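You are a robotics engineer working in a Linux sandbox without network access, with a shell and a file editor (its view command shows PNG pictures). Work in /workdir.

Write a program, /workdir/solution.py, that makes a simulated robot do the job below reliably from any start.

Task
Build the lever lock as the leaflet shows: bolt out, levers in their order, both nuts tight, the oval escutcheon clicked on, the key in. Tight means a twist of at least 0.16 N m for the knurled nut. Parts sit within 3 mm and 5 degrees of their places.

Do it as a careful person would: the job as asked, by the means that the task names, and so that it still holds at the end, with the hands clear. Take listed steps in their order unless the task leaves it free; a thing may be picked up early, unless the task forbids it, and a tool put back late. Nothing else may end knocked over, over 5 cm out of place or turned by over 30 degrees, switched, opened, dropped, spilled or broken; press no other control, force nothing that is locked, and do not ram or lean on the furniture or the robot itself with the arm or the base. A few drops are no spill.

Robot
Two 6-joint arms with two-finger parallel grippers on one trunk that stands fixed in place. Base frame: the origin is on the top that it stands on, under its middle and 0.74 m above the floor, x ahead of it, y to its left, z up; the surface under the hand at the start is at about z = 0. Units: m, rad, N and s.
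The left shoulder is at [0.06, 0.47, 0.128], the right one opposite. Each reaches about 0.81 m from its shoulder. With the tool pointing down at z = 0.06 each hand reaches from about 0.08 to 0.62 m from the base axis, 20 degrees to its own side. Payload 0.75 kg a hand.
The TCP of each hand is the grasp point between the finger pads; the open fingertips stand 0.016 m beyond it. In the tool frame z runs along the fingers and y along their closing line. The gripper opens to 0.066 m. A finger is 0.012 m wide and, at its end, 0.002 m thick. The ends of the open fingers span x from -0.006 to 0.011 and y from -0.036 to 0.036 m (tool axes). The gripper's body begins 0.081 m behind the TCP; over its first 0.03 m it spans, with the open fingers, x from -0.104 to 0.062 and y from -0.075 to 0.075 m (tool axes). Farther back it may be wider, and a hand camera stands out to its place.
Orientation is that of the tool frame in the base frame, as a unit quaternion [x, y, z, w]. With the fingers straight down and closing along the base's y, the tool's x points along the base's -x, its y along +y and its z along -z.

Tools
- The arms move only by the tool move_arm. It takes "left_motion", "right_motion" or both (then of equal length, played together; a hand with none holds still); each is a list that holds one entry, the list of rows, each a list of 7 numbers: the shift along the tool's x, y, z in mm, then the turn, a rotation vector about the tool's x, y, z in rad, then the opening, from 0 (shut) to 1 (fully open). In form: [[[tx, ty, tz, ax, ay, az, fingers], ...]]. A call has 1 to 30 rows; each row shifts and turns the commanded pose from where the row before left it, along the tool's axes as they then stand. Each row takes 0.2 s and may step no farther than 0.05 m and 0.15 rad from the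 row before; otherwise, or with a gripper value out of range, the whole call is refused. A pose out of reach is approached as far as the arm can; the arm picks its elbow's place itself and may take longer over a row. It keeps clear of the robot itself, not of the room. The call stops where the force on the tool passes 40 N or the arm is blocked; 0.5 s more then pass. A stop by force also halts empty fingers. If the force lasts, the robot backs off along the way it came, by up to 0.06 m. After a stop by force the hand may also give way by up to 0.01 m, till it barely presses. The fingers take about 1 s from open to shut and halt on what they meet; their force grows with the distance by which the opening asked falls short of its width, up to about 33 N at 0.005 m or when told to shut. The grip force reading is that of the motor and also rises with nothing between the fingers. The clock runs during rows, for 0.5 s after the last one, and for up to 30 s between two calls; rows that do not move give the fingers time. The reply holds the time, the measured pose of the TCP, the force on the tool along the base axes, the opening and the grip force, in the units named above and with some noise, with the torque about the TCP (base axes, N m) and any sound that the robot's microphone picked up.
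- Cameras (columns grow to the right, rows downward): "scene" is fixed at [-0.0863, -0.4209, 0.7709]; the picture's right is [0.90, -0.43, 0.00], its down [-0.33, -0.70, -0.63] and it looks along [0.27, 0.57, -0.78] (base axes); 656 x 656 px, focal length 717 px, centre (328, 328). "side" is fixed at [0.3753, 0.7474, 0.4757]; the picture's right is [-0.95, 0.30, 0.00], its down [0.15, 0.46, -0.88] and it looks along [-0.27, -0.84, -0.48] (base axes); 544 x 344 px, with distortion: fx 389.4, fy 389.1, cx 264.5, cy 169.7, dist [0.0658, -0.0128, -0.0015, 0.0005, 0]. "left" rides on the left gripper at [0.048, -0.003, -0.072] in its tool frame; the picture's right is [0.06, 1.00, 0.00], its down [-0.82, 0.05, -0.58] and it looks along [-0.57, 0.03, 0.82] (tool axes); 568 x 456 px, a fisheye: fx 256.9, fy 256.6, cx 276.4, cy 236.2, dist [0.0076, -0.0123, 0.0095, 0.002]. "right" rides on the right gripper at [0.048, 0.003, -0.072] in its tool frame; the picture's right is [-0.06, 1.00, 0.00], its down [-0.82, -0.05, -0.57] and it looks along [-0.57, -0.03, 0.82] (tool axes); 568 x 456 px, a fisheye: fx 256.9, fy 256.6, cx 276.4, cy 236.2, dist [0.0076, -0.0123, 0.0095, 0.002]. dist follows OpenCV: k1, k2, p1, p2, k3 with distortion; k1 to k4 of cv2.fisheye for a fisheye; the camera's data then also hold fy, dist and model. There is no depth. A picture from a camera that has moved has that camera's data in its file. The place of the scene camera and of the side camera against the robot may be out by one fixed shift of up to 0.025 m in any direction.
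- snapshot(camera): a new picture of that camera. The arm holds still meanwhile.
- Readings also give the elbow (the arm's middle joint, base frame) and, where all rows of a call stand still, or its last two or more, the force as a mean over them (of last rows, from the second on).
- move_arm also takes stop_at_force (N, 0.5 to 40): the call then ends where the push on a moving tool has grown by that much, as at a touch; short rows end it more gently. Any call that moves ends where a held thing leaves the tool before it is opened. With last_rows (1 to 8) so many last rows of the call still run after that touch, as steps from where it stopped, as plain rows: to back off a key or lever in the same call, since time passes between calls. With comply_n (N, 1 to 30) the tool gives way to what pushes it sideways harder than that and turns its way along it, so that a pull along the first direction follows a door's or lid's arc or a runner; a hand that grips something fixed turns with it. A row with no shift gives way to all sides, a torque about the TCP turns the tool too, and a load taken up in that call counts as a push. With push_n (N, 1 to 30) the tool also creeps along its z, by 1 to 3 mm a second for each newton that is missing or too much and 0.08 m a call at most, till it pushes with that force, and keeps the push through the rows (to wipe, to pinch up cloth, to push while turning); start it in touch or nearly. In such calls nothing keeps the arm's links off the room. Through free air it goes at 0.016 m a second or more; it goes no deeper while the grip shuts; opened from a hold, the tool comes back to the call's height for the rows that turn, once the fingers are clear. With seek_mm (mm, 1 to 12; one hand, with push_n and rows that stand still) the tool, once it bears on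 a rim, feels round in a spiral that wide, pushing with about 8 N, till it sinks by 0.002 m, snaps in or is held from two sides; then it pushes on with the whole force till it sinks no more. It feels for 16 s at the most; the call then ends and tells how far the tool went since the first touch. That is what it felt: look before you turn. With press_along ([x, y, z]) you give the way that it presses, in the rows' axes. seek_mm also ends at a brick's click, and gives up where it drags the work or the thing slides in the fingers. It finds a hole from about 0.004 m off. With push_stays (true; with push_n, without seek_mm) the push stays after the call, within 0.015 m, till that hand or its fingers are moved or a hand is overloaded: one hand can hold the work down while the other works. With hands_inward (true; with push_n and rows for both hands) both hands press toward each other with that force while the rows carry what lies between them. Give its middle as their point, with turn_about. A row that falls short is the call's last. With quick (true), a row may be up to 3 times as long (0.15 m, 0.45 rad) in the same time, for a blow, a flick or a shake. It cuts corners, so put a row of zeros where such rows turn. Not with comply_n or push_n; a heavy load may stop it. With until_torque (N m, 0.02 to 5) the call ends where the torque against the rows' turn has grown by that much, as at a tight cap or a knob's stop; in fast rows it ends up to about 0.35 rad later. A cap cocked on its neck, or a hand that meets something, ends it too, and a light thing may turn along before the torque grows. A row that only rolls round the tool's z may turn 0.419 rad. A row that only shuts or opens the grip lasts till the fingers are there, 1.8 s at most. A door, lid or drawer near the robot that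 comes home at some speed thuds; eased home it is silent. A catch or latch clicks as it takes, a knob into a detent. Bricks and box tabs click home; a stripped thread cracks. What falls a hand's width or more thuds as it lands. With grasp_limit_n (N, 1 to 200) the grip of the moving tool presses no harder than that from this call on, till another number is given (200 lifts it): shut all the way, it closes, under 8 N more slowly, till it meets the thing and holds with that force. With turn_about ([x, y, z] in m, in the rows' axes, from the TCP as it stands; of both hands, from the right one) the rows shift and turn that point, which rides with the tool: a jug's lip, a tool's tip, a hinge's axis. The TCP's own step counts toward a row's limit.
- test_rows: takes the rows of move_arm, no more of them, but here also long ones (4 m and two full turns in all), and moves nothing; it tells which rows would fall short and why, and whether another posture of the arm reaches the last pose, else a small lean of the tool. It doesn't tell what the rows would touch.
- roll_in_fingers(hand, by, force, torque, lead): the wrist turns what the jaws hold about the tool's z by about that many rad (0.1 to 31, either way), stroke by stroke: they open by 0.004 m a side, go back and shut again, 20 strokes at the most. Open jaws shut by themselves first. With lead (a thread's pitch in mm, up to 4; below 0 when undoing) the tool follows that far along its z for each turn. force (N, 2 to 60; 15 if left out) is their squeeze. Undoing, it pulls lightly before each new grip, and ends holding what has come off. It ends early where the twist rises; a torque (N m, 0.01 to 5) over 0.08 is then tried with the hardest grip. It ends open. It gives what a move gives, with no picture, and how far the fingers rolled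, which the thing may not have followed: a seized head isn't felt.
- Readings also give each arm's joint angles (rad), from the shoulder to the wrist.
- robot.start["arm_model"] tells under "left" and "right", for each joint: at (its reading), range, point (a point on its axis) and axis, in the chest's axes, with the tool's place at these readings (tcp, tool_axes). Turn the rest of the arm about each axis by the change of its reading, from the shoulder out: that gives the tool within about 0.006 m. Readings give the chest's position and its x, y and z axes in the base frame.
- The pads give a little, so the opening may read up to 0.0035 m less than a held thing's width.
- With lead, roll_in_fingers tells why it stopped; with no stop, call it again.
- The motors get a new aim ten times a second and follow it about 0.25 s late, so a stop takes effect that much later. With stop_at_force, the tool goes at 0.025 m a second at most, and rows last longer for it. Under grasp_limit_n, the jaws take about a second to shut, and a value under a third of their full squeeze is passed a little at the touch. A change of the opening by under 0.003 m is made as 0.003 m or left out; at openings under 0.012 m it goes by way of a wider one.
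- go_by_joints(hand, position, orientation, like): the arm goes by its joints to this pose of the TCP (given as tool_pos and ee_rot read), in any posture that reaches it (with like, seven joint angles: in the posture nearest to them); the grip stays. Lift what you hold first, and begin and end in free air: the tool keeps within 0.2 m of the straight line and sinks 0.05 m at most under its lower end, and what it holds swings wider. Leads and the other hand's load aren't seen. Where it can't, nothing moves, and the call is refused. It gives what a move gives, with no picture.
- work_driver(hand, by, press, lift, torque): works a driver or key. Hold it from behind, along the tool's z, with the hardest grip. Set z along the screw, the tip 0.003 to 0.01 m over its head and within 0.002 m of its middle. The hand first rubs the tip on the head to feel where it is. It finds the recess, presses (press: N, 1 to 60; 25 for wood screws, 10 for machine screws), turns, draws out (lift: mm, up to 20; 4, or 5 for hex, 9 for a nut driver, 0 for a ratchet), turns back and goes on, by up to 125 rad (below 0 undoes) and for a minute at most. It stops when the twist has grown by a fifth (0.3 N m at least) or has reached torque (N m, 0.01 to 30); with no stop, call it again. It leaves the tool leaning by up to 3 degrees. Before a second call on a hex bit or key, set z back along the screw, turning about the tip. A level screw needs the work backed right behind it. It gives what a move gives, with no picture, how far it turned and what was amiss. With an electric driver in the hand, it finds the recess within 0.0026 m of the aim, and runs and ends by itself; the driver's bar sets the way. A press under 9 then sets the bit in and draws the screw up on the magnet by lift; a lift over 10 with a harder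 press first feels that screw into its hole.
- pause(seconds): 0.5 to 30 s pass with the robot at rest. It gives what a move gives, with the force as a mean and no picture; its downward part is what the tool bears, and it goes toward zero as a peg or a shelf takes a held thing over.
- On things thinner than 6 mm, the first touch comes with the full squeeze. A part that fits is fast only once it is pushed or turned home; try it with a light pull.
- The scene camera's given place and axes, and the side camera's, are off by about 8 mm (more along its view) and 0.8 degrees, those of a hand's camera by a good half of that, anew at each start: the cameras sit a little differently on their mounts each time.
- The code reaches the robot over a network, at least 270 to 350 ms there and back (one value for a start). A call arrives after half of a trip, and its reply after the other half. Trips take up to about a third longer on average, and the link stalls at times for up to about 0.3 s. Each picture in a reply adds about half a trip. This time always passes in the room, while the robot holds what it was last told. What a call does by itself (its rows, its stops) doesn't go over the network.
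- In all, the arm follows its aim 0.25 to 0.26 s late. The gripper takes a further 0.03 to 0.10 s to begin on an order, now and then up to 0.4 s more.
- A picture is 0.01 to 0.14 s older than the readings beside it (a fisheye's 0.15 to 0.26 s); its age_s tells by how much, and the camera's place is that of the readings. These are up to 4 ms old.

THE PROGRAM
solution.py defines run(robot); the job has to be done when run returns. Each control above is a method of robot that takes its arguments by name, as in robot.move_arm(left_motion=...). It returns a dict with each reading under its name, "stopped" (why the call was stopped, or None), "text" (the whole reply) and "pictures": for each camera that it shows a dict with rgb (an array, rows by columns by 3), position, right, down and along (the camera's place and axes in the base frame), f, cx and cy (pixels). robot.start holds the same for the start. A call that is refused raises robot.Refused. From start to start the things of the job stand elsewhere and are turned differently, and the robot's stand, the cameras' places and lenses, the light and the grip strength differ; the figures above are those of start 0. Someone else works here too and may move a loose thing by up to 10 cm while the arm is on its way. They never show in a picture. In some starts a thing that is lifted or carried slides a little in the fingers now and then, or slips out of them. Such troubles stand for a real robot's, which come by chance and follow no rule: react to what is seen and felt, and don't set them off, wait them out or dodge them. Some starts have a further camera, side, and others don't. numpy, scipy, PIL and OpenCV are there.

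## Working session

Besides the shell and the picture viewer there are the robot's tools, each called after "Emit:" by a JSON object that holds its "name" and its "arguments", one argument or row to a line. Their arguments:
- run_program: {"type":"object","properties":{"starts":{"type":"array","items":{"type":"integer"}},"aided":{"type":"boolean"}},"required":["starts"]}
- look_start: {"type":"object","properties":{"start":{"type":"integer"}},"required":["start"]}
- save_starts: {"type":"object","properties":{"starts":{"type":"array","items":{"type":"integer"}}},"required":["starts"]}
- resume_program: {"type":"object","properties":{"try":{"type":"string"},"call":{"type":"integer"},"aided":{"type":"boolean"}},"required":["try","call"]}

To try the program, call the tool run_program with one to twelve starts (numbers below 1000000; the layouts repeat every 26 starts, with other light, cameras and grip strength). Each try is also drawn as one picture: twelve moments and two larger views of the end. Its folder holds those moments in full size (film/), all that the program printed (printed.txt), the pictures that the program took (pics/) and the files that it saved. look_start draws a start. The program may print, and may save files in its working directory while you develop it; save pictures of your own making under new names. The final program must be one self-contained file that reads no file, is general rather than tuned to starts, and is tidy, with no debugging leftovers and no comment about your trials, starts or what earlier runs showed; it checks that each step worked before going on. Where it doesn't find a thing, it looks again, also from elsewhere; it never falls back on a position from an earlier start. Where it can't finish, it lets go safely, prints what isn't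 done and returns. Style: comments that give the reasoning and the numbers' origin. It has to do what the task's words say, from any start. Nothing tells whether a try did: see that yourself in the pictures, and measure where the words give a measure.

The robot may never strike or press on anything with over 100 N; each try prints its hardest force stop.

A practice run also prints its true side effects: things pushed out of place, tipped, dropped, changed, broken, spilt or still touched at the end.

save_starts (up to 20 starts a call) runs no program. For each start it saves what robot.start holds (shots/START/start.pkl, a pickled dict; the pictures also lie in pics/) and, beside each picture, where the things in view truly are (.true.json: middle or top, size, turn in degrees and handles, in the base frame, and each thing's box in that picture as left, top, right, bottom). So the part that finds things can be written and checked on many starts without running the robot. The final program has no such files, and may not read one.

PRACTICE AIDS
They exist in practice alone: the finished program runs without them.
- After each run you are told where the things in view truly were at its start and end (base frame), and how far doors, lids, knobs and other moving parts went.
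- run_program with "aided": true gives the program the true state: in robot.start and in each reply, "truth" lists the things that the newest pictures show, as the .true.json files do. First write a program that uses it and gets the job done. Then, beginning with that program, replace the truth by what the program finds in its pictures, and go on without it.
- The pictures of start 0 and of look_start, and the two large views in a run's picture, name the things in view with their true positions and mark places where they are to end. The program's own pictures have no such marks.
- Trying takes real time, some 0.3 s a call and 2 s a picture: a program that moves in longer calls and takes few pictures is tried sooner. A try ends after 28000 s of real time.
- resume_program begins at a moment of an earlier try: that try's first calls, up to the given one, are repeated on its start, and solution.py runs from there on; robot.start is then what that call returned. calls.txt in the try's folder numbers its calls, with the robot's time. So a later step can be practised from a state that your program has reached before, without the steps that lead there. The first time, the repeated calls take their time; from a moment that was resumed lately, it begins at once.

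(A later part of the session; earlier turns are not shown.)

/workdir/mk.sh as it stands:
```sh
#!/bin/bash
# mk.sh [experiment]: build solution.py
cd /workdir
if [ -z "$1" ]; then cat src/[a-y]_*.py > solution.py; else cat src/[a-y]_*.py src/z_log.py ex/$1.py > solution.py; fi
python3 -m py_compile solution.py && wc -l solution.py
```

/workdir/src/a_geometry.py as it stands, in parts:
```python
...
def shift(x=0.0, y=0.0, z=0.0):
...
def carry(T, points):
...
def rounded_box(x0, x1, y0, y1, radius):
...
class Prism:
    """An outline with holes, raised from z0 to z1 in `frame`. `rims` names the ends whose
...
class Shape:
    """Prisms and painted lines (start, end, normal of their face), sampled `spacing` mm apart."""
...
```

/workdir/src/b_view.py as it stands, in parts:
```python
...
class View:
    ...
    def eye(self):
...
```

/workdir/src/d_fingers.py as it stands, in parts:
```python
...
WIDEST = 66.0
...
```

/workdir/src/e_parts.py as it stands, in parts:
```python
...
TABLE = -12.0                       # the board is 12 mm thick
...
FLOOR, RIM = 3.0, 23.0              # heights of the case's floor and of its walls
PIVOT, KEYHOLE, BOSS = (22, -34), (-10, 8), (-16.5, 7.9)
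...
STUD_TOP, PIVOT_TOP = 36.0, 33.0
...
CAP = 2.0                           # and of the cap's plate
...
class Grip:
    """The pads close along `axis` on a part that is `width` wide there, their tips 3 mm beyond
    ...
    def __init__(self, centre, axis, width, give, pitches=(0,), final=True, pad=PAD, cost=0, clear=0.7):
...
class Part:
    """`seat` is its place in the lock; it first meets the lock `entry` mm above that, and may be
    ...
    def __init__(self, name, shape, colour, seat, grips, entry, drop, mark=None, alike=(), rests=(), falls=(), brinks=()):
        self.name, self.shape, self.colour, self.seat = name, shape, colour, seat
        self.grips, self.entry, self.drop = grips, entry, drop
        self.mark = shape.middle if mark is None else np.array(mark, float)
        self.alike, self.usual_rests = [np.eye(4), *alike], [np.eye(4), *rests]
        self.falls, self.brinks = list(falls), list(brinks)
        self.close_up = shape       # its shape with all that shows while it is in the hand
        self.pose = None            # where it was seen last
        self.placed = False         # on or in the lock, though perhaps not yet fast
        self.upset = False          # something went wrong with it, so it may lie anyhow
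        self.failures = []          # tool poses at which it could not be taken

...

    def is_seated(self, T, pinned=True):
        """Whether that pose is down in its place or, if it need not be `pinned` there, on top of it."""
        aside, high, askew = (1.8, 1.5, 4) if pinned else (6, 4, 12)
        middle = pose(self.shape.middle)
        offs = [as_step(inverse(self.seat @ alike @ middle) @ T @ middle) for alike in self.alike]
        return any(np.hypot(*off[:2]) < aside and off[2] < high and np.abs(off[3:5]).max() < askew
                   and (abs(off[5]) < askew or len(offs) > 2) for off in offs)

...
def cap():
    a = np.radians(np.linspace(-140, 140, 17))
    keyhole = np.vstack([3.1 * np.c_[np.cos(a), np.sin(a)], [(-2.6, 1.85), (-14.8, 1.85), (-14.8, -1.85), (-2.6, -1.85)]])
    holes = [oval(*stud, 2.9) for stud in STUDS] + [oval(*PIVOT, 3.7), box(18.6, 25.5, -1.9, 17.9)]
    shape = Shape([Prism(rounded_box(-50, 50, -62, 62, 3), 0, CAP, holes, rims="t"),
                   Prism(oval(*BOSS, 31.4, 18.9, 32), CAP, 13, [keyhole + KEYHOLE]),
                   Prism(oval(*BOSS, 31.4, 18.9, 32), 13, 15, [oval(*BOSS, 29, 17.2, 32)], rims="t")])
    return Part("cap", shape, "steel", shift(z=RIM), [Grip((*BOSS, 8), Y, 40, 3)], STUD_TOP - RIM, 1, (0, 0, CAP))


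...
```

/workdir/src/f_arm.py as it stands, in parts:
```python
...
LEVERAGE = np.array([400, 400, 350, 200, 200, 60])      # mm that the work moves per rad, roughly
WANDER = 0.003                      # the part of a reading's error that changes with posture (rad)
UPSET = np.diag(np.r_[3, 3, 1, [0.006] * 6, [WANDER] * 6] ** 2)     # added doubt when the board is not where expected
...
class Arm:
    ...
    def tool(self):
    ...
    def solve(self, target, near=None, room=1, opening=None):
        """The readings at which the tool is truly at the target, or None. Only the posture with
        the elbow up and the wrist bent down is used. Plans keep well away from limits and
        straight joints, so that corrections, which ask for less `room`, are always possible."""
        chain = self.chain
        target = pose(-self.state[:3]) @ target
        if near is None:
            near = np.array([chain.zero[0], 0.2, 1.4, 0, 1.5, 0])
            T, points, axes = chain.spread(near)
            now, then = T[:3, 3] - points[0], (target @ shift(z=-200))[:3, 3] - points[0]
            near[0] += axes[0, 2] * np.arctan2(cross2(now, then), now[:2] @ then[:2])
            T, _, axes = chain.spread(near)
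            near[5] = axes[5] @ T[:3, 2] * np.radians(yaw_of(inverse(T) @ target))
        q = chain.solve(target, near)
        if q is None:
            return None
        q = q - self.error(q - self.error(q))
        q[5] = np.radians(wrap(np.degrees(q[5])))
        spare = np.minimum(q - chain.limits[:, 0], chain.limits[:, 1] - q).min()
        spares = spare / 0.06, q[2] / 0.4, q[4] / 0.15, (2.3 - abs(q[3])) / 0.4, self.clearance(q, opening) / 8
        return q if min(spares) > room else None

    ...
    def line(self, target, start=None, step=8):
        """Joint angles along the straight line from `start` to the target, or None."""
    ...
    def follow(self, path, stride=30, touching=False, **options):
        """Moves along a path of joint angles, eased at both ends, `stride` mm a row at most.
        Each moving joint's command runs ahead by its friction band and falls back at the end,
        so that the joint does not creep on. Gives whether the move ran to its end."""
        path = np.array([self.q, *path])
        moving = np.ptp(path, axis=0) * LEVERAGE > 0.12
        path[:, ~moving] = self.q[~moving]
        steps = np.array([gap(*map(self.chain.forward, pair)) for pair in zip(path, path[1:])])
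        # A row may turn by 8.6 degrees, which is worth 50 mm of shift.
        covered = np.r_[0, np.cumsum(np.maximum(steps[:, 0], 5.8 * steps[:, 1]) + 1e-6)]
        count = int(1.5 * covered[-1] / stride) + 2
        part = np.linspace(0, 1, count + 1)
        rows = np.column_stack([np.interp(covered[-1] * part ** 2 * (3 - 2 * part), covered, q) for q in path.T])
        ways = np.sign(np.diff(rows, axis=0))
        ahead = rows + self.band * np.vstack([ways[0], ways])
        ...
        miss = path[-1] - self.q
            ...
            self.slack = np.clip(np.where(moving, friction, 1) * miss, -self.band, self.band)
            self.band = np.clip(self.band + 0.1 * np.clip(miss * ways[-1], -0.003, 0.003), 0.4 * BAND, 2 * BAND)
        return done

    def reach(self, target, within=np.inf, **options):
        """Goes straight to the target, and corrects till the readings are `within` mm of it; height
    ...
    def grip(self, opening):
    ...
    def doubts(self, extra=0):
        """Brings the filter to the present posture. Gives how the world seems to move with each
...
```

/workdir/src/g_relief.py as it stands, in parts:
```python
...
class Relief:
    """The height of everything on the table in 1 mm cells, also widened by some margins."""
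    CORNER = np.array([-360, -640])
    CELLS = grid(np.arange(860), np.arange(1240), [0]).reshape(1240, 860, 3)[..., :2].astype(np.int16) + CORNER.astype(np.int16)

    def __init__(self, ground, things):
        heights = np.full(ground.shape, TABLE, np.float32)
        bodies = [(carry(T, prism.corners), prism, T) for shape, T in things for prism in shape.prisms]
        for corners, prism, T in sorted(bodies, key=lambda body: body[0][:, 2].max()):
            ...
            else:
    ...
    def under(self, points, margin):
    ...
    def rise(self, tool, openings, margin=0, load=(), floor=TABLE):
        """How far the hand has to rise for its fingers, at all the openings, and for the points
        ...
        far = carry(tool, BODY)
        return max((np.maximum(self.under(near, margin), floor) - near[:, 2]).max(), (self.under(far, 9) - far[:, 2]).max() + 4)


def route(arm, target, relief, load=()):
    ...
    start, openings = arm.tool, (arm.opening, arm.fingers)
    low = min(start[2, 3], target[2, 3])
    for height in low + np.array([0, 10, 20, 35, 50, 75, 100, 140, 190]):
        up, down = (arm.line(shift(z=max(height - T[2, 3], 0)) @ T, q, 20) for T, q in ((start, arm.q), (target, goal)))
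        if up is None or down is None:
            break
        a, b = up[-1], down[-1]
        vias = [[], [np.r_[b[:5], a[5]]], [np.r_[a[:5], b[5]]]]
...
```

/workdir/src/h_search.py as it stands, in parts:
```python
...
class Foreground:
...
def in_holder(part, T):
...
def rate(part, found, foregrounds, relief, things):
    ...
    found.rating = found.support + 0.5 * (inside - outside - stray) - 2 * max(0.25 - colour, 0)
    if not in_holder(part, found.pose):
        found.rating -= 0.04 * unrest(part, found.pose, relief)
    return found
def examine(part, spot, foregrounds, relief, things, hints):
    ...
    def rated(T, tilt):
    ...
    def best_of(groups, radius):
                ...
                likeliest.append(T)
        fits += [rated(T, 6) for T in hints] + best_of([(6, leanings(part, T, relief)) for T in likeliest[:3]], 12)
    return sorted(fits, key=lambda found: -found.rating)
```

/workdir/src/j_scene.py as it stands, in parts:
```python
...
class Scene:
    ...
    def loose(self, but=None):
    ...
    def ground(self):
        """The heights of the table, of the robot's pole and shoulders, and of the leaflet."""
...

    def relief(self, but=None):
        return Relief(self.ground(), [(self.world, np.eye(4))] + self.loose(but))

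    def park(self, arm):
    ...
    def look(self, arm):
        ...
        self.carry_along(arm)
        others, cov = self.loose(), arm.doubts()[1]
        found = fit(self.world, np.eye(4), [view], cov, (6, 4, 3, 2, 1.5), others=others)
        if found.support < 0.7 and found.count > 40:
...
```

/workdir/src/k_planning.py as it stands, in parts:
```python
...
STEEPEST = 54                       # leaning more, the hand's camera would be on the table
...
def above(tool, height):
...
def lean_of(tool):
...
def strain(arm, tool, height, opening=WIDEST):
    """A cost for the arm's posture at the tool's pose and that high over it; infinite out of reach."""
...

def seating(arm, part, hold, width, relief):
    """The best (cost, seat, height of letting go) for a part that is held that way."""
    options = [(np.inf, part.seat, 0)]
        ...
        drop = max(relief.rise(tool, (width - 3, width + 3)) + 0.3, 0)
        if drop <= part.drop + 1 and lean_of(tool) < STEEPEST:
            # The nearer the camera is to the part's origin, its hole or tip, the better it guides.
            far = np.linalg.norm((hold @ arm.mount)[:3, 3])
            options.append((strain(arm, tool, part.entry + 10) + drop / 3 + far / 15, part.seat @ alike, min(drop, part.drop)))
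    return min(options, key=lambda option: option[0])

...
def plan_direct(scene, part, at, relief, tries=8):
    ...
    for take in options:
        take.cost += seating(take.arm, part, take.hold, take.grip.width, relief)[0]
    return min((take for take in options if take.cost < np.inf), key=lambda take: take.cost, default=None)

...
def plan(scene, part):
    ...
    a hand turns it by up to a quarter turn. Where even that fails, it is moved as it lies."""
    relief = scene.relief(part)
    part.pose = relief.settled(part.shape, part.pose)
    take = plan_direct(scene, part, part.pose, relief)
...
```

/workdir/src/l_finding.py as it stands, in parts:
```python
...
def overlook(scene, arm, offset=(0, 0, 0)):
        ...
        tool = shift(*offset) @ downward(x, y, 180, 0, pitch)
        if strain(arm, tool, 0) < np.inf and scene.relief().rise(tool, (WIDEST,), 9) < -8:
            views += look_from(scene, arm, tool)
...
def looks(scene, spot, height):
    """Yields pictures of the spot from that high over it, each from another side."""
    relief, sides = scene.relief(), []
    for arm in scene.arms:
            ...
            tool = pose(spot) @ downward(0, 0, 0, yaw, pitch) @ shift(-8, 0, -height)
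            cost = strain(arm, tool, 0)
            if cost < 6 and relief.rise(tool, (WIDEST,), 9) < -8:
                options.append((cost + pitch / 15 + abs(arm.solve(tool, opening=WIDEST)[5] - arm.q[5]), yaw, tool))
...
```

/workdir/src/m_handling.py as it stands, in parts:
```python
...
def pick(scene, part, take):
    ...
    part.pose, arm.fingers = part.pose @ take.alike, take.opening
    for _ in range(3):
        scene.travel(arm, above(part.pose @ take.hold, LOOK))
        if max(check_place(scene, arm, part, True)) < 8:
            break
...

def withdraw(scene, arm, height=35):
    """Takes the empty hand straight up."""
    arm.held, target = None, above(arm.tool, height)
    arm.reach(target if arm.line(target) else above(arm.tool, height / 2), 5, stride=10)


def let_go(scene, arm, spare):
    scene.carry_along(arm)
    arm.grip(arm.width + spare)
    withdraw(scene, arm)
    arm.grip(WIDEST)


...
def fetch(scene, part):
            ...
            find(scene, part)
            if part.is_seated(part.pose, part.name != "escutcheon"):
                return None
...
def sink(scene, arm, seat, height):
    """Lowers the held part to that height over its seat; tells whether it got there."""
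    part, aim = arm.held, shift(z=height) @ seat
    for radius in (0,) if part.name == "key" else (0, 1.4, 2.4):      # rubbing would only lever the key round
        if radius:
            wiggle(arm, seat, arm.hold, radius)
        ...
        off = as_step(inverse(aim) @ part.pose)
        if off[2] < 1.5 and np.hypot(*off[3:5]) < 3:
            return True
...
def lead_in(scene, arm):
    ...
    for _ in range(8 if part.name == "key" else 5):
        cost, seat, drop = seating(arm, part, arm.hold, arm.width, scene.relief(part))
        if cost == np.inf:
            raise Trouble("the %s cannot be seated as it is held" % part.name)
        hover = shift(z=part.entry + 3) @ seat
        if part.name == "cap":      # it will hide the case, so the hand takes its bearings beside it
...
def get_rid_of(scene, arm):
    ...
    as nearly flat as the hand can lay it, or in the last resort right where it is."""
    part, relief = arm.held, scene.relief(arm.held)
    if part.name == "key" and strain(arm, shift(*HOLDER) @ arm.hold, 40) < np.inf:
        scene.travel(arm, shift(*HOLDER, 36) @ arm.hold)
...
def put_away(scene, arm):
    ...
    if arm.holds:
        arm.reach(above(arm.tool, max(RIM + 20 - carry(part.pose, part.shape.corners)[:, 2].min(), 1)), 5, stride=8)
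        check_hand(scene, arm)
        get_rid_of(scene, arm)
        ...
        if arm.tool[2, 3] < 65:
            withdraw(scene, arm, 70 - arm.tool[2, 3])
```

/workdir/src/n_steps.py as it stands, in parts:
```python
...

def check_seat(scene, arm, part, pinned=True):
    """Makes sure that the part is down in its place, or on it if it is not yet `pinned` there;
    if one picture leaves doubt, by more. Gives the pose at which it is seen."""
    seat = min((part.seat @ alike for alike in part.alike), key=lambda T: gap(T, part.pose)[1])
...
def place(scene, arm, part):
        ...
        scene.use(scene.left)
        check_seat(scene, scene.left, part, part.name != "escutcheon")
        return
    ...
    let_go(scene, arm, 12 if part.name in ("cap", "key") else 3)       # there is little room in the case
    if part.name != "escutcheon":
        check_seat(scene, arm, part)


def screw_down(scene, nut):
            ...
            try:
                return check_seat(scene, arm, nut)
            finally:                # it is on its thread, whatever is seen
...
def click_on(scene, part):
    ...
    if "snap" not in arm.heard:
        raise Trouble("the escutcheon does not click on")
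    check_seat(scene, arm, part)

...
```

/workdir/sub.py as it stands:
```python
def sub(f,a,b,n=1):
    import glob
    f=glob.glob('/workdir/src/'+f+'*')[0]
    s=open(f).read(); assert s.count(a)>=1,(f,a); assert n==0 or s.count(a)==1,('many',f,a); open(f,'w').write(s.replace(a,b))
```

```bash
cd /workdir && cp -r src old/src_022 && cat > p.py <<'EOF'
from sub import sub
# 1 cap
sub('e_', """        self.close_up = shape       # its shape with all that shows while it is in the hand
""", """        self.close_up = shape       # its shape with all that shows while it is in the hand
        self.cover = shape          # the shape behind which the case is not to be looked for
        # The cap hides what the hands take their bearings by, and the escutcheon may lie on a rim.
        self.pinned = name not in ("cap", "escutcheon")
""")
sub('e_', """    def is_seated(self, T, pinned=True):
        \"\"\"Whether that pose is down in its place or, if it need not be `pinned` there, on top of it.\"\"\"
""", """    def is_seated(self, T, pinned):
        \"\"\"Whether that pose is down in its place; if not `pinned`, to within a few mm.\"\"\"
""")
sub('e_', """    return Part("cap", shape, "steel", shift(z=RIM), [Grip((*BOSS, 8), Y, 40, 3)], STUD_TOP - RIM, 1, (0, 0, CAP))
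""", """    part = Part("cap", shape, "steel", shift(z=RIM), [Grip((*BOSS, 8), Y, 40, 3)], STUD_TOP - RIM, 1, (0, 0, CAP))
    # Its holes would be mistaken for the tops of the pins that stand through them.
    part.cover = Shape([Prism(rounded_box(-50, 50, -62, 62, 3), 0, 14)])
    return part
""")
sub('j_', """        others, cov = self.loose(), arm.doubts()[1]
""", """        others, cov = [(part.cover, part.pose) for part in self.parts if part.pose is not None], arm.doubts()[1]
""")
sub('m_', """part.is_seated(part.pose, part.name != "escutcheon")""", """part.is_seated(part.pose, part.pinned)""")
sub('n_', """def check_seat(scene, arm, part, pinned=True):
    \"\"\"Makes sure that the part is down in its place, or on it if it is not yet `pinned` there;
    if one picture leaves doubt, by more. Gives the pose at which it is seen.\"\"\"""",
"""def check_seat(scene, arm, part, pinned):
    \"\"\"Makes sure that the part is down in its place; if one picture leaves doubt, by more.
    Gives the pose at which it is seen.\"\"\"""")
sub('n_', """check_seat(scene, scene.left, part, part.name != "escutcheon")""", """check_seat(scene, scene.left, part, part.pinned)""")
sub('n_', """    if part.name != "escutcheon":
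        check_seat(scene, arm, part)
""", """    if part.name != "escutcheon":
        check_seat(scene, arm, part, part.pinned)
""")
sub('n_', "return check_seat(scene, arm, nut)", "return check_seat(scene, arm, nut, pinned=True)")
sub('n_', """click on")
    check_seat(scene, arm, part)""", """click on")
    check_seat(scene, arm, part, pinned=True)""")
sub('h_', """    if not in_holder(part, found.pose):
""", """    if not in_holder(part, found.pose) and not part.is_seated(found.pose, part.pinned):
""")
sub('h_', """        fits += [rated(T, 6) for T in hints] + best_of(""", """        hints = hints + [part.seat] * int(np.linalg.norm((carry(part.seat, part.mark) - spot)[:2]) < 15)
        fits += [rated(T, 6) for T in hints] + best_of(""")
# 2 edge of reach
sub('f_', """        spares = spare / 0.06, q[2] / 0.4, q[4] / 0.15,""", """        spares = spare / 0.06, (q[2] - STRAIGHT) / 0.16, q[4] / 0.15,""")
sub('f_', """WANDER = 0.003 """, """STRAIGHT = 0.27                     # the robot stretches its elbow no farther than this (rad)
WANDER = 0.003 """)
sub('f_', "self.band + 0.1 * np.clip", "self.band + 0.17 * np.clip")
sub('g_', """    low = min(start[2, 3], target[2, 3])
""", """    low, up, down = min(start[2, 3], target[2, 3]), [arm.q], [goal]
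""")
sub('g_', """        up, down = (arm.line(shift(z=max(height - T[2, 3], 0)) @ T, q, 20) for T, q in ((start, arm.q), (target, goal)))
        if up is None or down is None:
            break
""", """        # At the edge of its reach, an end cannot go as high as that, and stays as high as it got.
        up = arm.line(shift(z=max(height - start[2, 3], 0)) @ start, arm.q, 20) or up
        down = arm.line(shift(z=max(height - target[2, 3], 0)) @ target, goal, 20) or down
""")
sub('m_', """    \"\"\"Takes the empty hand straight up.\"\"\"
    arm.held, target = None, above(arm.tool, height)
    arm.reach(target if arm.line(target) else above(arm.tool, height / 2), 5, stride=10)
""", """    \"\"\"Takes the hand straight up, as far towards that height as it reaches.\"\"\"
    target = next(filter(arm.line, (above(arm.tool, share * height) for share in (1, 0.75, 0.5, 0.25))), None)
    if target is not None:
        arm.reach(target, 5, stride=10)
""")
sub('m_', """    arm.grip(arm.width + spare)
    withdraw(scene, arm)
""", """    arm.grip(arm.width + spare)
    arm.held = None
    withdraw(arm)
""")
sub('m_', "def withdraw(scene, arm, height=35):", "def withdraw(arm, height=35):")
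sub('m_', """        arm.reach(above(arm.tool, max(RIM + 20 - carry(part.pose, part.shape.corners)[:, 2].min(), 1)), 5, stride=8)
""", """        withdraw(arm, max(RIM + 20 - carry(part.pose, part.shape.corners)[:, 2].min(), 1))
""")
sub('m_', "withdraw(scene, arm, 70 - arm.tool[2, 3])", "withdraw(arm, 70 - arm.tool[2, 3])")
sub('n_', "withdraw(scene, arm)", "withdraw(arm)", 0)
sub('l_', "cost = strain(arm, tool, 0)\n", "cost = strain(arm, tool, 20)\n")
# 3 seating leeway
sub('k_', """def seating(arm, part, hold, width, relief):
    \"\"\"The best (cost, seat, height of letting go) for a part that is held that way.\"\"\"""",
"""def seating(arm, part, hold, width, relief, leeway=0):
    \"\"\"The best (cost, seat, height of letting go) for a part that is held that way. A hold is never
    quite as planned; for that, it may be let go `leeway` mm higher.\"\"\"""")
sub('k_', """        if drop <= part.drop + 1 and lean_of(tool) < STEEPEST:""", """        if drop <= part.drop + 1 + leeway and lean_of(tool) < STEEPEST + leeway:""")
sub('k_', """            options.append((strain(arm, tool, part.entry + 10) + drop / 3 + far / 15, part.seat @ alike, min(drop, part.drop)))
""", """            cost = strain(arm, tool, part.entry + 10) + drop / 3 + far / 15
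            options.append((cost, part.seat @ alike, max(min(drop, part.drop), drop - 1)))
""")
sub('m_', "seating(arm, part, arm.hold, arm.width, scene.relief(part))", "seating(arm, part, arm.hold, arm.width, scene.relief(part), 1.5)")
# 4 berth
sub('g_', """    \"\"\"The height of everything on the table in 1 mm cells, also widened by some margins.\"\"\"
""", """    \"\"\"The height of everything on the table in 1 mm cells, also widened by some margins. The
    hand's body is to keep at least `berth` mm to the side of it.\"\"\"
""")
sub('g_', """    def __init__(self, ground, things):
        heights = np.full(ground.shape, TABLE, np.float32)
""", """    def __init__(self, ground, things, berth):
        self.berth, heights = berth, np.full(ground.shape, TABLE, np.float32)
""")
sub('g_', """within `margin` of them. The body keeps 4 mm.\"\"\"""", """within `margin` of them. The body stays 4 mm up.\"\"\"""")
sub('g_', """        return max((np.maximum(self.under(near, margin), floor) - near[:, 2]).max(), (self.under(far, 9) - far[:, 2]).max() + 4)
""", """        return max((np.maximum(self.under(near, margin), floor) - near[:, 2]).max(),
                   (self.under(far, max(self.berth, margin)) - far[:, 2]).max() + 4)
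""")
sub('j_', """    def relief(self, but=None):
        return Relief(self.ground(), [(self.world, np.eye(4))] + self.loose(but))
""", """    def relief(self, but=None, planning=False):
        \"\"\"Plans keep a wider berth, so that they still hold when things are seen a little differently.\"\"\"
        return Relief(self.ground(), [(self.world, np.eye(4))] + self.loose(but), 12 if planning else 5)
""")
sub('k_', """    relief = scene.relief(part)
    part.pose = relief.settled""", """    relief = scene.relief(part, planning=True)
    part.pose = relief.settled""")
sub('l_', "scene.relief().rise(tool, (WIDEST,), 9) < -8", "scene.relief(planning=True).rise(tool, (WIDEST,), 9) < -8")
sub('l_', "relief, sides = scene.relief(), []", "relief, sides = scene.relief(planning=True), []")
sub('m_', "    part, relief = arm.held, scene.relief(arm.held)\n", "    part, relief = arm.held, scene.relief(arm.held, planning=True)\n")
# 5 key
sub('k_', """is on the left arm's side; but the key's holder may be so far off that the right arm does better.\"\"\"""".replace('is on','is\n    on',0)[3:], """on the left arm's side, and the right arm, stretched that far, moves by jerks of some mm. But
    the key's holder may be out of the left arm's reach.\"\"\"""")
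sub('k_', """        take.cost += seating(take.arm, part, take.hold, take.grip.width, relief)[0]
""", """        take.cost += seating(take.arm, part, take.hold, take.grip.width, relief)[0] + 5 * (take.arm is scene.right)
""")
sub('m_', """    for _ in range(3):
        arm.reach(hover @ arm.hold, 0.8)
""", """    for _ in range(6 if arm.held.name == "key" else 3):
        arm.reach(hover @ arm.hold, 0.8)
""")
sub('m_', """    part, aim = arm.held, shift(z=height) @ seat
""", """    part, aim = arm.held, shift(z=height) @ seat
    short = 7 if part.name == "key" and height < 6 else 1.5         # a key that far in slides the rest by itself
""")
sub('m_', "if off[2] < 1.5 and", "if off[2] < short and")
sub('m_', "hover = shift(z=part.entry + 3) @ seat", "hover = shift(z=part.entry + (3 if arm is scene.left else 6)) @ seat")
EOF
python3 p.py && ./mk.sh full && cat s17.py s26.py
```

```text
2269 solution.py
from s13 import *
for run in sys.argv[1:]:
    sc,V,TR=offline(run); sc.leaflet,P=pickle.load(open('v/%s.pkl'%run,'rb'))
    for p,T in zip(sc.parts,P): p.pose=T
    for p in sc.parts:
        if p.pose is None: print(run,p.name,'NONE'); continue
        print(run,p.name,chain(sc,p),flush=True); p.pose=p.seat
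        if p.name=='cap': sc.fix(p)
from s13 import *
rng=np.random.default_rng(int(sys.argv[2]))
run=sys.argv[1]
for name,rest in [('green lever',0),('green lever',180),('red lever',180),('escutcheon',0),('escutcheon',180),('key',90),('bolt',172),('nut',39),('cap',0)]:
  for rep in range(2):
    sc,V,TR=offline(run); sc.leaflet,P=pickle.load(open('v/%s.pkl'%run,'rb'))
    for p,T in zip(sc.parts,P): p.pose=T
    for p in sc.parts:
        if p.name==name: break
        p.pose=p.seat
        if p.name=='cap': sc.fix(p)
    p.upset=True; p.pose=None; r=sc.relief(p)
    while True:
        spot=rng.uniform((-130,-290),(120,290)); R=turn(Z,rng.uniform(0,360))@(turn(Y,39) if name=='nut' else turn(X,rest))
        T=p.lying(R,spot,0)
        if r.under(carry(T,p.shape.skin),3).max()<=0 and beyond_board(carry(T,p.shape.middle))<-10: break
    p.pose=T
    print(name,rest,spot.round(),'y%.0f'%yaw_of(R),chain(sc,p),flush=True)
```

```bash
cd /workdir && ls v/*.pkl | tr '\n' ' '; (timeout 550 python3 s17.py 014_start13 014_start15 > o1 2>&1 & timeout 550 python3 s17.py 014_start19 014_start20 > o2 2>&1; wait); cut -c1-150 o1 o2
```

```text
v/013_start0.pkl v/013_start1.pkl v/013_start2.pkl v/013_start3.pkl v/013_start4.pkl v/013_start5.pkl v/014_start13.pkl v/014_start15.pkl v/014_start18.pkl v/014_start19.pkl v/014_start20.pkl v/014_start21.pkl v/014_start28.pkl v/014_start29.pkl v/014_start30.pkl v/014_start6.pkl v/B.pkl v/D.pkl v/bolt.pkl v/col.pkl v/found_013_start0.pkl v/found_013_start1.pkl v/found_013_start2.pkl v/found_013_start3.pkl v/found_013_start4.pkl v/found_013_start5.pkl v/found_014_start13.pkl v/found_014_start15.pkl v/found_014_start18.pkl v/found_014_start19.pkl v/found_014_start20.pkl v/found_014_start21.pkl v/found_014_start28.pkl v/found_014_start29.pkl v/found_014_start30.pkl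 v/found_014_start6.pkl v/rows.pkl 014_start13 spring comb  [l w44 c9.2 lean0 seat 0s]
014_start13 ward block  [l w22 c4.5 lean27->40 at [ 90. -20.] t0 1s] [l w48 c7.7 lean0 seat 0s]
014_start13 bolt  [l w26 c9.1 lean0 seat 0s]
014_start13 red lever  [l w33.0 c7.8 lean0 seat 0s]
014_start13 white lever  [l w27.2 c7.7 lean0 seat 0s]
014_start13 blue lever  [l w30.1 c8.1 lean20 seat 0s]
014_start13 black lever  [l w35.0 c7.5 lean0 seat 0s]
014_start13 green lever  [l w28.6 c17.1 lean10 seat 0s]
014_start13 purple lever  [l w31.6 c7.5 lean0 seat 0s]
014_start13 cap  [l w40 c7.2 lean0 seat 0s]
014_start13 nut  [r w23.4 c0.5 lean0->0 at [  -5. -105.] t0 7s] [l w23.4 c7.9 lean0 seat 0s]
014_start13 nut  [r w23.4 c0.5 lean0->0 at [  -5. -105.] t0 9s] [l w23.4 c7.9 lean0 seat 1s]
014_start13 escutcheon  [l w33 c8.7 lean0 seat 0s]
014_start13 key  [l w28 c12.4 lean30 seat 0s]
014_start15 spring comb  [l w44 c8.4 lean0 seat 0s]
014_start15 ward block  [l w48 c1.1 lean18->15 at [ 90. -90.] t0 2s] [l w48 c6.9 lean0 seat 0s]
014_start15 bolt  [r w26 c0.6 lean2->10 at [  90. -189.] t0 2s] [l w26 c7.7 lean0 seat 0s]
014_start15 red lever  [l w33.0 c7.3 lean0 seat 0s]
014_start15 white lever  [l w27.2 c7.0 lean0 seat 0s]
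014_start15 blue lever  [l w30.1 c7.0 lean0 seat 0s]
014_start15 black lever  [l w35.0 c7.0 lean0 seat 0s]
014_start15 green lever  [l w22 c19.5 lean20 seat 0s]
014_start15 purple lever  [l w31.6 c7.0 lean0 seat 0s]
014_start15 cap  [l w40 c6.5 lean0 seat 0s]
014_start15 nut  [r w23.4 c0.5 lean0->0 at [  -5. -105.] t0 11s] [l w23.4 c7.1 lean0 seat 0s]
014_start15 nut  [r w23.4 c2.8 lean42->52 at [  -5. -105.] t0 3s] [l w23.4 c7.1 lean0 seat 0s]
014_start15 escutcheon  [l w33 c7.9 lean0 seat 0s]
014_start15 key  [l w28 c11.5 lean23 seat 0s]
014_start19 spring comb  [l w44 c8.5 lean0 seat 0s]
014_start19 ward block  [l w48 c6.9 lean0 seat 0s]
014_start19 bolt  [r w40 c0.8 lean8->8 at [  90. -189.] t0 2s] [l w26 c7.9 lean0 seat 0s]
014_start19 red lever  [l w33.0 c7.4 lean0 seat 0s]
014_start19 white lever  [l w27.2 c7.1 lean0 seat 0s]
014_start19 blue lever  [l w30.1 c7.1 lean0 seat 0s]
014_start19 black lever  [l w35.0 c7.1 lean0 seat 0s]
014_start19 green lever  [l w22 c19.2 lean20 seat 0s]
014_start19 purple lever  [l w31.6 c7.1 lean0 seat 0s]
014_start19 cap  [l w40 c6.6 lean0 seat 0s]
014_start19 nut  [r w23.4 c0.5 lean0->0 at [  -5. -105.] t0 10s] [l w23.4 c7.1 lean0 seat 1s]
014_start19 nut  [r w23.4 c0.5 lean0->0 at [  -5. -105.] t0 11s] [l w23.4 c7.1 lean0 seat 0s]
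014_start19 escutcheon  [l w33 c8.0 lean0 seat 0s]
014_start19 key  [l w28 c11.6 lean23 seat 0s]
014_start20 spring comb  [l w44 c1.3 lean15->15 at [ 90. -20.] t90 6s] [l w44 c2.5 lean37->52 at [-95.  60.] t0 1s] [l w44 c8.6 lean0 seat 0s]
014_start20 ward block  [l w48 c8.1 lean22 seat 0s]
014_start20 bolt  [l w26 c7.8 lean0 seat 0s]
014_start20 red lever  [l w33.0 c7.5 lean0 seat 0s]
014_start20 white lever  [l w27.2 c7.4 lean0 seat 0s]
014_start20 blue lever  [l w30.1 c7.7 lean20 seat 0s]
014_start20 black lever  [l w35.0 c7.1 lean0 seat 0s]
014_start20 green lever  [l w28.6 c16.7 lean10 seat 0s]
014_start20 purple lever  [l w31.6 c7.1 lean0 seat 0s]
014_start20 cap  [l w40 c6.7 lean0 seat 0s]
014_start20 nut  [r w23.4 c0.5 lean0->0 at [  -5. -105.] t0 7s] [l w23.4 c7.3 lean0 seat 1s]
014_start20 nut  [r w23.4 c0.5 lean0->0 at [  -5. -105.] t0 9s] [l w23.4 c7.3 lean0 seat 0s]
014_start20 escutcheon  [l w33 c8.1 lean0 seat 0s]
014_start20 key  [l w28 c11.9 lean30 seat 0s]
```

```bash
cd /workdir && for r in runs/02[12]_*; do echo "== $r $(awk '/===== green/{p=1} /===== purple/{p=0} p' $r/notes.txt | grep -E 'take|PRINT' | sed 's/  */ /g' | cut -c1-100 | tr '\n' ';')"; done; grep -h "slipped" runs/02[012]_*/notes.txt | sed 's/.*the \(.*\) slipped.*/\1/' | sort | uniq -c
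```

```text
== runs/021_start26 [281] take left 16.4 lean 20 [ -0.3 23.51 14.49 -116.4 116.4 20.53] 44.6 None 0.1s;
== runs/021_start27 [302] take left 16.6 lean 30 [ -0.3 21.23 14.03 -110.4 110.4 29.58] 44.6 None 0.1s;[331] PRINT Trouble: the green lever slipped out of the fingers;[335] take None;[335] PRINT Trouble: no way to take the green lever;[339] take None;[339] PRINT Trouble: no way to take the green lever;[343] take left 9.0 lean 0 [ -0.3 60.65 16.36 -127.28 127.28 0. ] 38.6 None 0.1s;[362] PRINT Trouble: the green lever slipped out of the fingers;[366] take None;[366] PRINT Trouble: no way to take the green lever;[370] take None;[370] PRINT Trouble: no way to take the green lever;
== runs/021_start33 [339] take left 19.5 lean 20 [ 0.7 -5.41 12.34 -116.4 -116.4 -20.53] 38 None 0.1s;
== runs/021_start39 [336] take left 15.6 lean 20 [ -0.3 17.59 12.34 -116.4 -116.4 -20.53] 44.6 None 0.1s;
== runs/021_start40 [269] take left 19.1 lean 30 [ 0.7 -1.77 14.03 -110.4 110.4 29.58] 38 None 0.1s;[276] PRINT Trouble: the left hand was stopped;[306] take None;[306] PRINT Trouble: no way to take the green lever;[334] take None;[334] PRINT Trouble: no way to take the green lever;[362] take None;[362] PRINT Trouble: no way to take the green lever;[390] take None;[390] PRINT Trouble: no way to take the green lever;[418] take None;[418] PRINT Trouble: no way to take the green lever;
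== runs/021_start44 [389] take None;[392] take left 19.7 lean 30 [ 0.7 -1.77 14.03 -110.4 110.4 29.58] 38 None 0.1s;
== runs/021_start48 [286] take left 15.6 lean 20 [ -0.3 23.51 14.49 -116.4 116.4 20.53] 44.6 None 0.1s;
== runs/021_start51 [240] take left 19.2 lean 20 [ 0.7 -5.41 12.34 -116.4 -116.4 -20.53] 38 None 0.1s;
== runs/021_start55 [294] take left 19.1 lean 30 [ 0.7 -1.77 14.03 -110.4 110.4 29.58] 38 None 0.1s;[300] PRINT Trouble: the grip missed the green lever;[305] take left 20.6 lean 40 [ 0.7 -8.77 9.13 -104.09 -104.09 -37.89] 38 None 0.1s;[313] PRINT Trouble: the left hand was stopped;[317] take None;[317] PRINT Trouble: no way to take the green lever;[321] take None;[321] PRINT Trouble: no way to take the green lever;[325] take None;[325] PRINT Trouble: no way to take the green lever;[329] take None;[329] PRINT Trouble: no way to take the green lever;
== runs/021_start56 [240] take left 19.9 lean 30 [ 0.7 -1.77 14.03 -110.4 110.4 29.58] 38 None 0.1s;[247] PRINT Trouble: the left hand was stopped;[264] take None;[264] PRINT Trouble: no way to take the green lever;[268] take None;[268] PRINT Trouble: no way to take the green lever;[272] take None;[272] PRINT Trouble: no way to take the green lever;[276] take None;[276] PRINT Trouble: no way to take the green lever;[280] take None;[280] PRINT Trouble: no way to take the green lever;
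== runs/022_start54 [291] take left 19.5 lean 20 [ 0.7 -5.41 10.64 -116.4 -116.4 -20.53] 38 None 0.1s;
== runs/022_start57 [309] take left 20.1 lean 20 [ 0.7 -5.41 10.64 -116.4 -116.4 -20.53] 38 None 0.2s;
== runs/022_start59 [281] take left 20.1 lean 20 [ 0.7 -5.41 10.64 -116.4 -116.4 -20.53] 38 None 0.1s;
== runs/022_start62 [302] take left 17.3 lean 10 [ -0.3 25.84 12.85 -122.05 122.05 10.68] 44.6 None 0.1s;[312] PRINT Trouble: the green lever cannot be seated as it is held;[315] PRINT Trouble: the left hand was stopped on its way;[331] take left 15.4 lean 0 [ -0.3 28.15 14.8 -127.28 127.28 0. ] 44.6 None 0.1s;
== runs/022_start72 [296] take left 17.2 lean 10 [ -0.3 25.84 12.85 -122.05 122.05 10.68] 44.6 None 0.1s;[306] PRINT Trouble: the left hand was stopped on its way;[322] take left 19.9 lean 10 [ 0.7 -3.36 14.87 -122.05 -122.05 -10.68] 27 None 0.1s;[332] PRINT Trouble: the grip missed the green lever;[336] take left 5.4 lean 8 [ 0.7 0.57 17.35 123.4 123.4 -8.09] 25 [ 90. -103. 0. 0. 0. 0.] 3.3s;[356] take left 9.3 lean 0 [ -0.3 60.65 14.8 -127.28 127.28 0. ] 44.6 None 0.1s;
== runs/022_start73 [245] take left 20.6 lean 30 [ 0.7 -7.23 9.18 -110.4 -110.4 -29.58] 38 None 0.2s;
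== runs/022_start81 [247] take left 19.9 lean 30 [ 0.7 -1.77 12.33 -110.4 110.4 29.58] 38 None 0.1s;
== runs/022_start82 [314] take left 19.9 lean 30 [ 0.7 -1.77 12.33 -110.4 110.4 29.58] 38 None 0.1s;
      2 green lever
```

```bash
cd /workdir && for r in runs/02[012]_*; do echo "$r: $(awk '/=====/{t=$3" "$4} /STOPPED/ && !/roll_in/{print t": "$4" "$5" "$6" "$7" "$8" "$9}' $r/notes.txt | tr '\n' ';' | cut -c1-260)"; done; cat runs/022_start62/printed.txt | cut -c1-200 | head -20
```

```text
runs/020_start0: 
runs/020_start10: key 1235: stopped in row 4 (left hand):;nut 2585: stopped in row 1 (right hand):;
runs/020_start11: 
runs/020_start12: 
runs/020_start15: 
runs/020_start16: 
runs/020_start2: 
runs/020_start21: 
runs/020_start3: 
runs/020_start4: 
runs/020_start5: 
runs/020_start6: nut 1940: stopped in row 23 (left hand):;
runs/021_start26: 
runs/021_start27: green lever: stopped in row 16 (left hand):;green lever: stopped in row 8 (left hand):;cap 1520: stopped in row 8 (left hand):;
runs/021_start33: 
runs/021_start39: 
runs/021_start40: green lever: stopped in row 4 (left hand):;
runs/021_start44: bolt 741: stopped in row 5 (right hand):;escutcheon 3338: stopped in row 13 (left hand):;escutcheon 3338: stopped in row 13 (left hand):;
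runs/021_start48: 
runs/021_start51: nut 1918: stopped in row 7 (right hand):;
runs/021_start55: green lever: stopped in row 7 (left hand):;
runs/021_start56: green lever: stopped in row 8 (left hand):;nut 1387: stopped in row 7 (right hand):;
runs/022_start54: 
runs/022_start57: 
runs/022_start59: cap 1445: stopped in row 8 (left hand):;nut 1680: stopped in row 9 (right hand):;nut 2283: stopped in row 7 (right hand):;
runs/022_start62: green lever: stopped in row 9 (left hand):;
runs/022_start72: ward block: stopped in row 7 (left hand):;green lever: stopped in row 11 (left hand):;
runs/022_start73: 
runs/022_start81: cap 1231: stopped in row 5 (left hand):;cap 1231: stopped in row 4 (left hand):;cap 1231: stopped in row 4 (left hand):;
runs/022_start82: 
[312] Trouble: the green lever cannot be seated as it is held
[315] Trouble: the left hand was stopped on its way
[747] BAD []
calls 747 secs 3697 MB 317awk: fatal: cannot open file `runs/020_start3/notes.txt' for reading: No such file or directory
```

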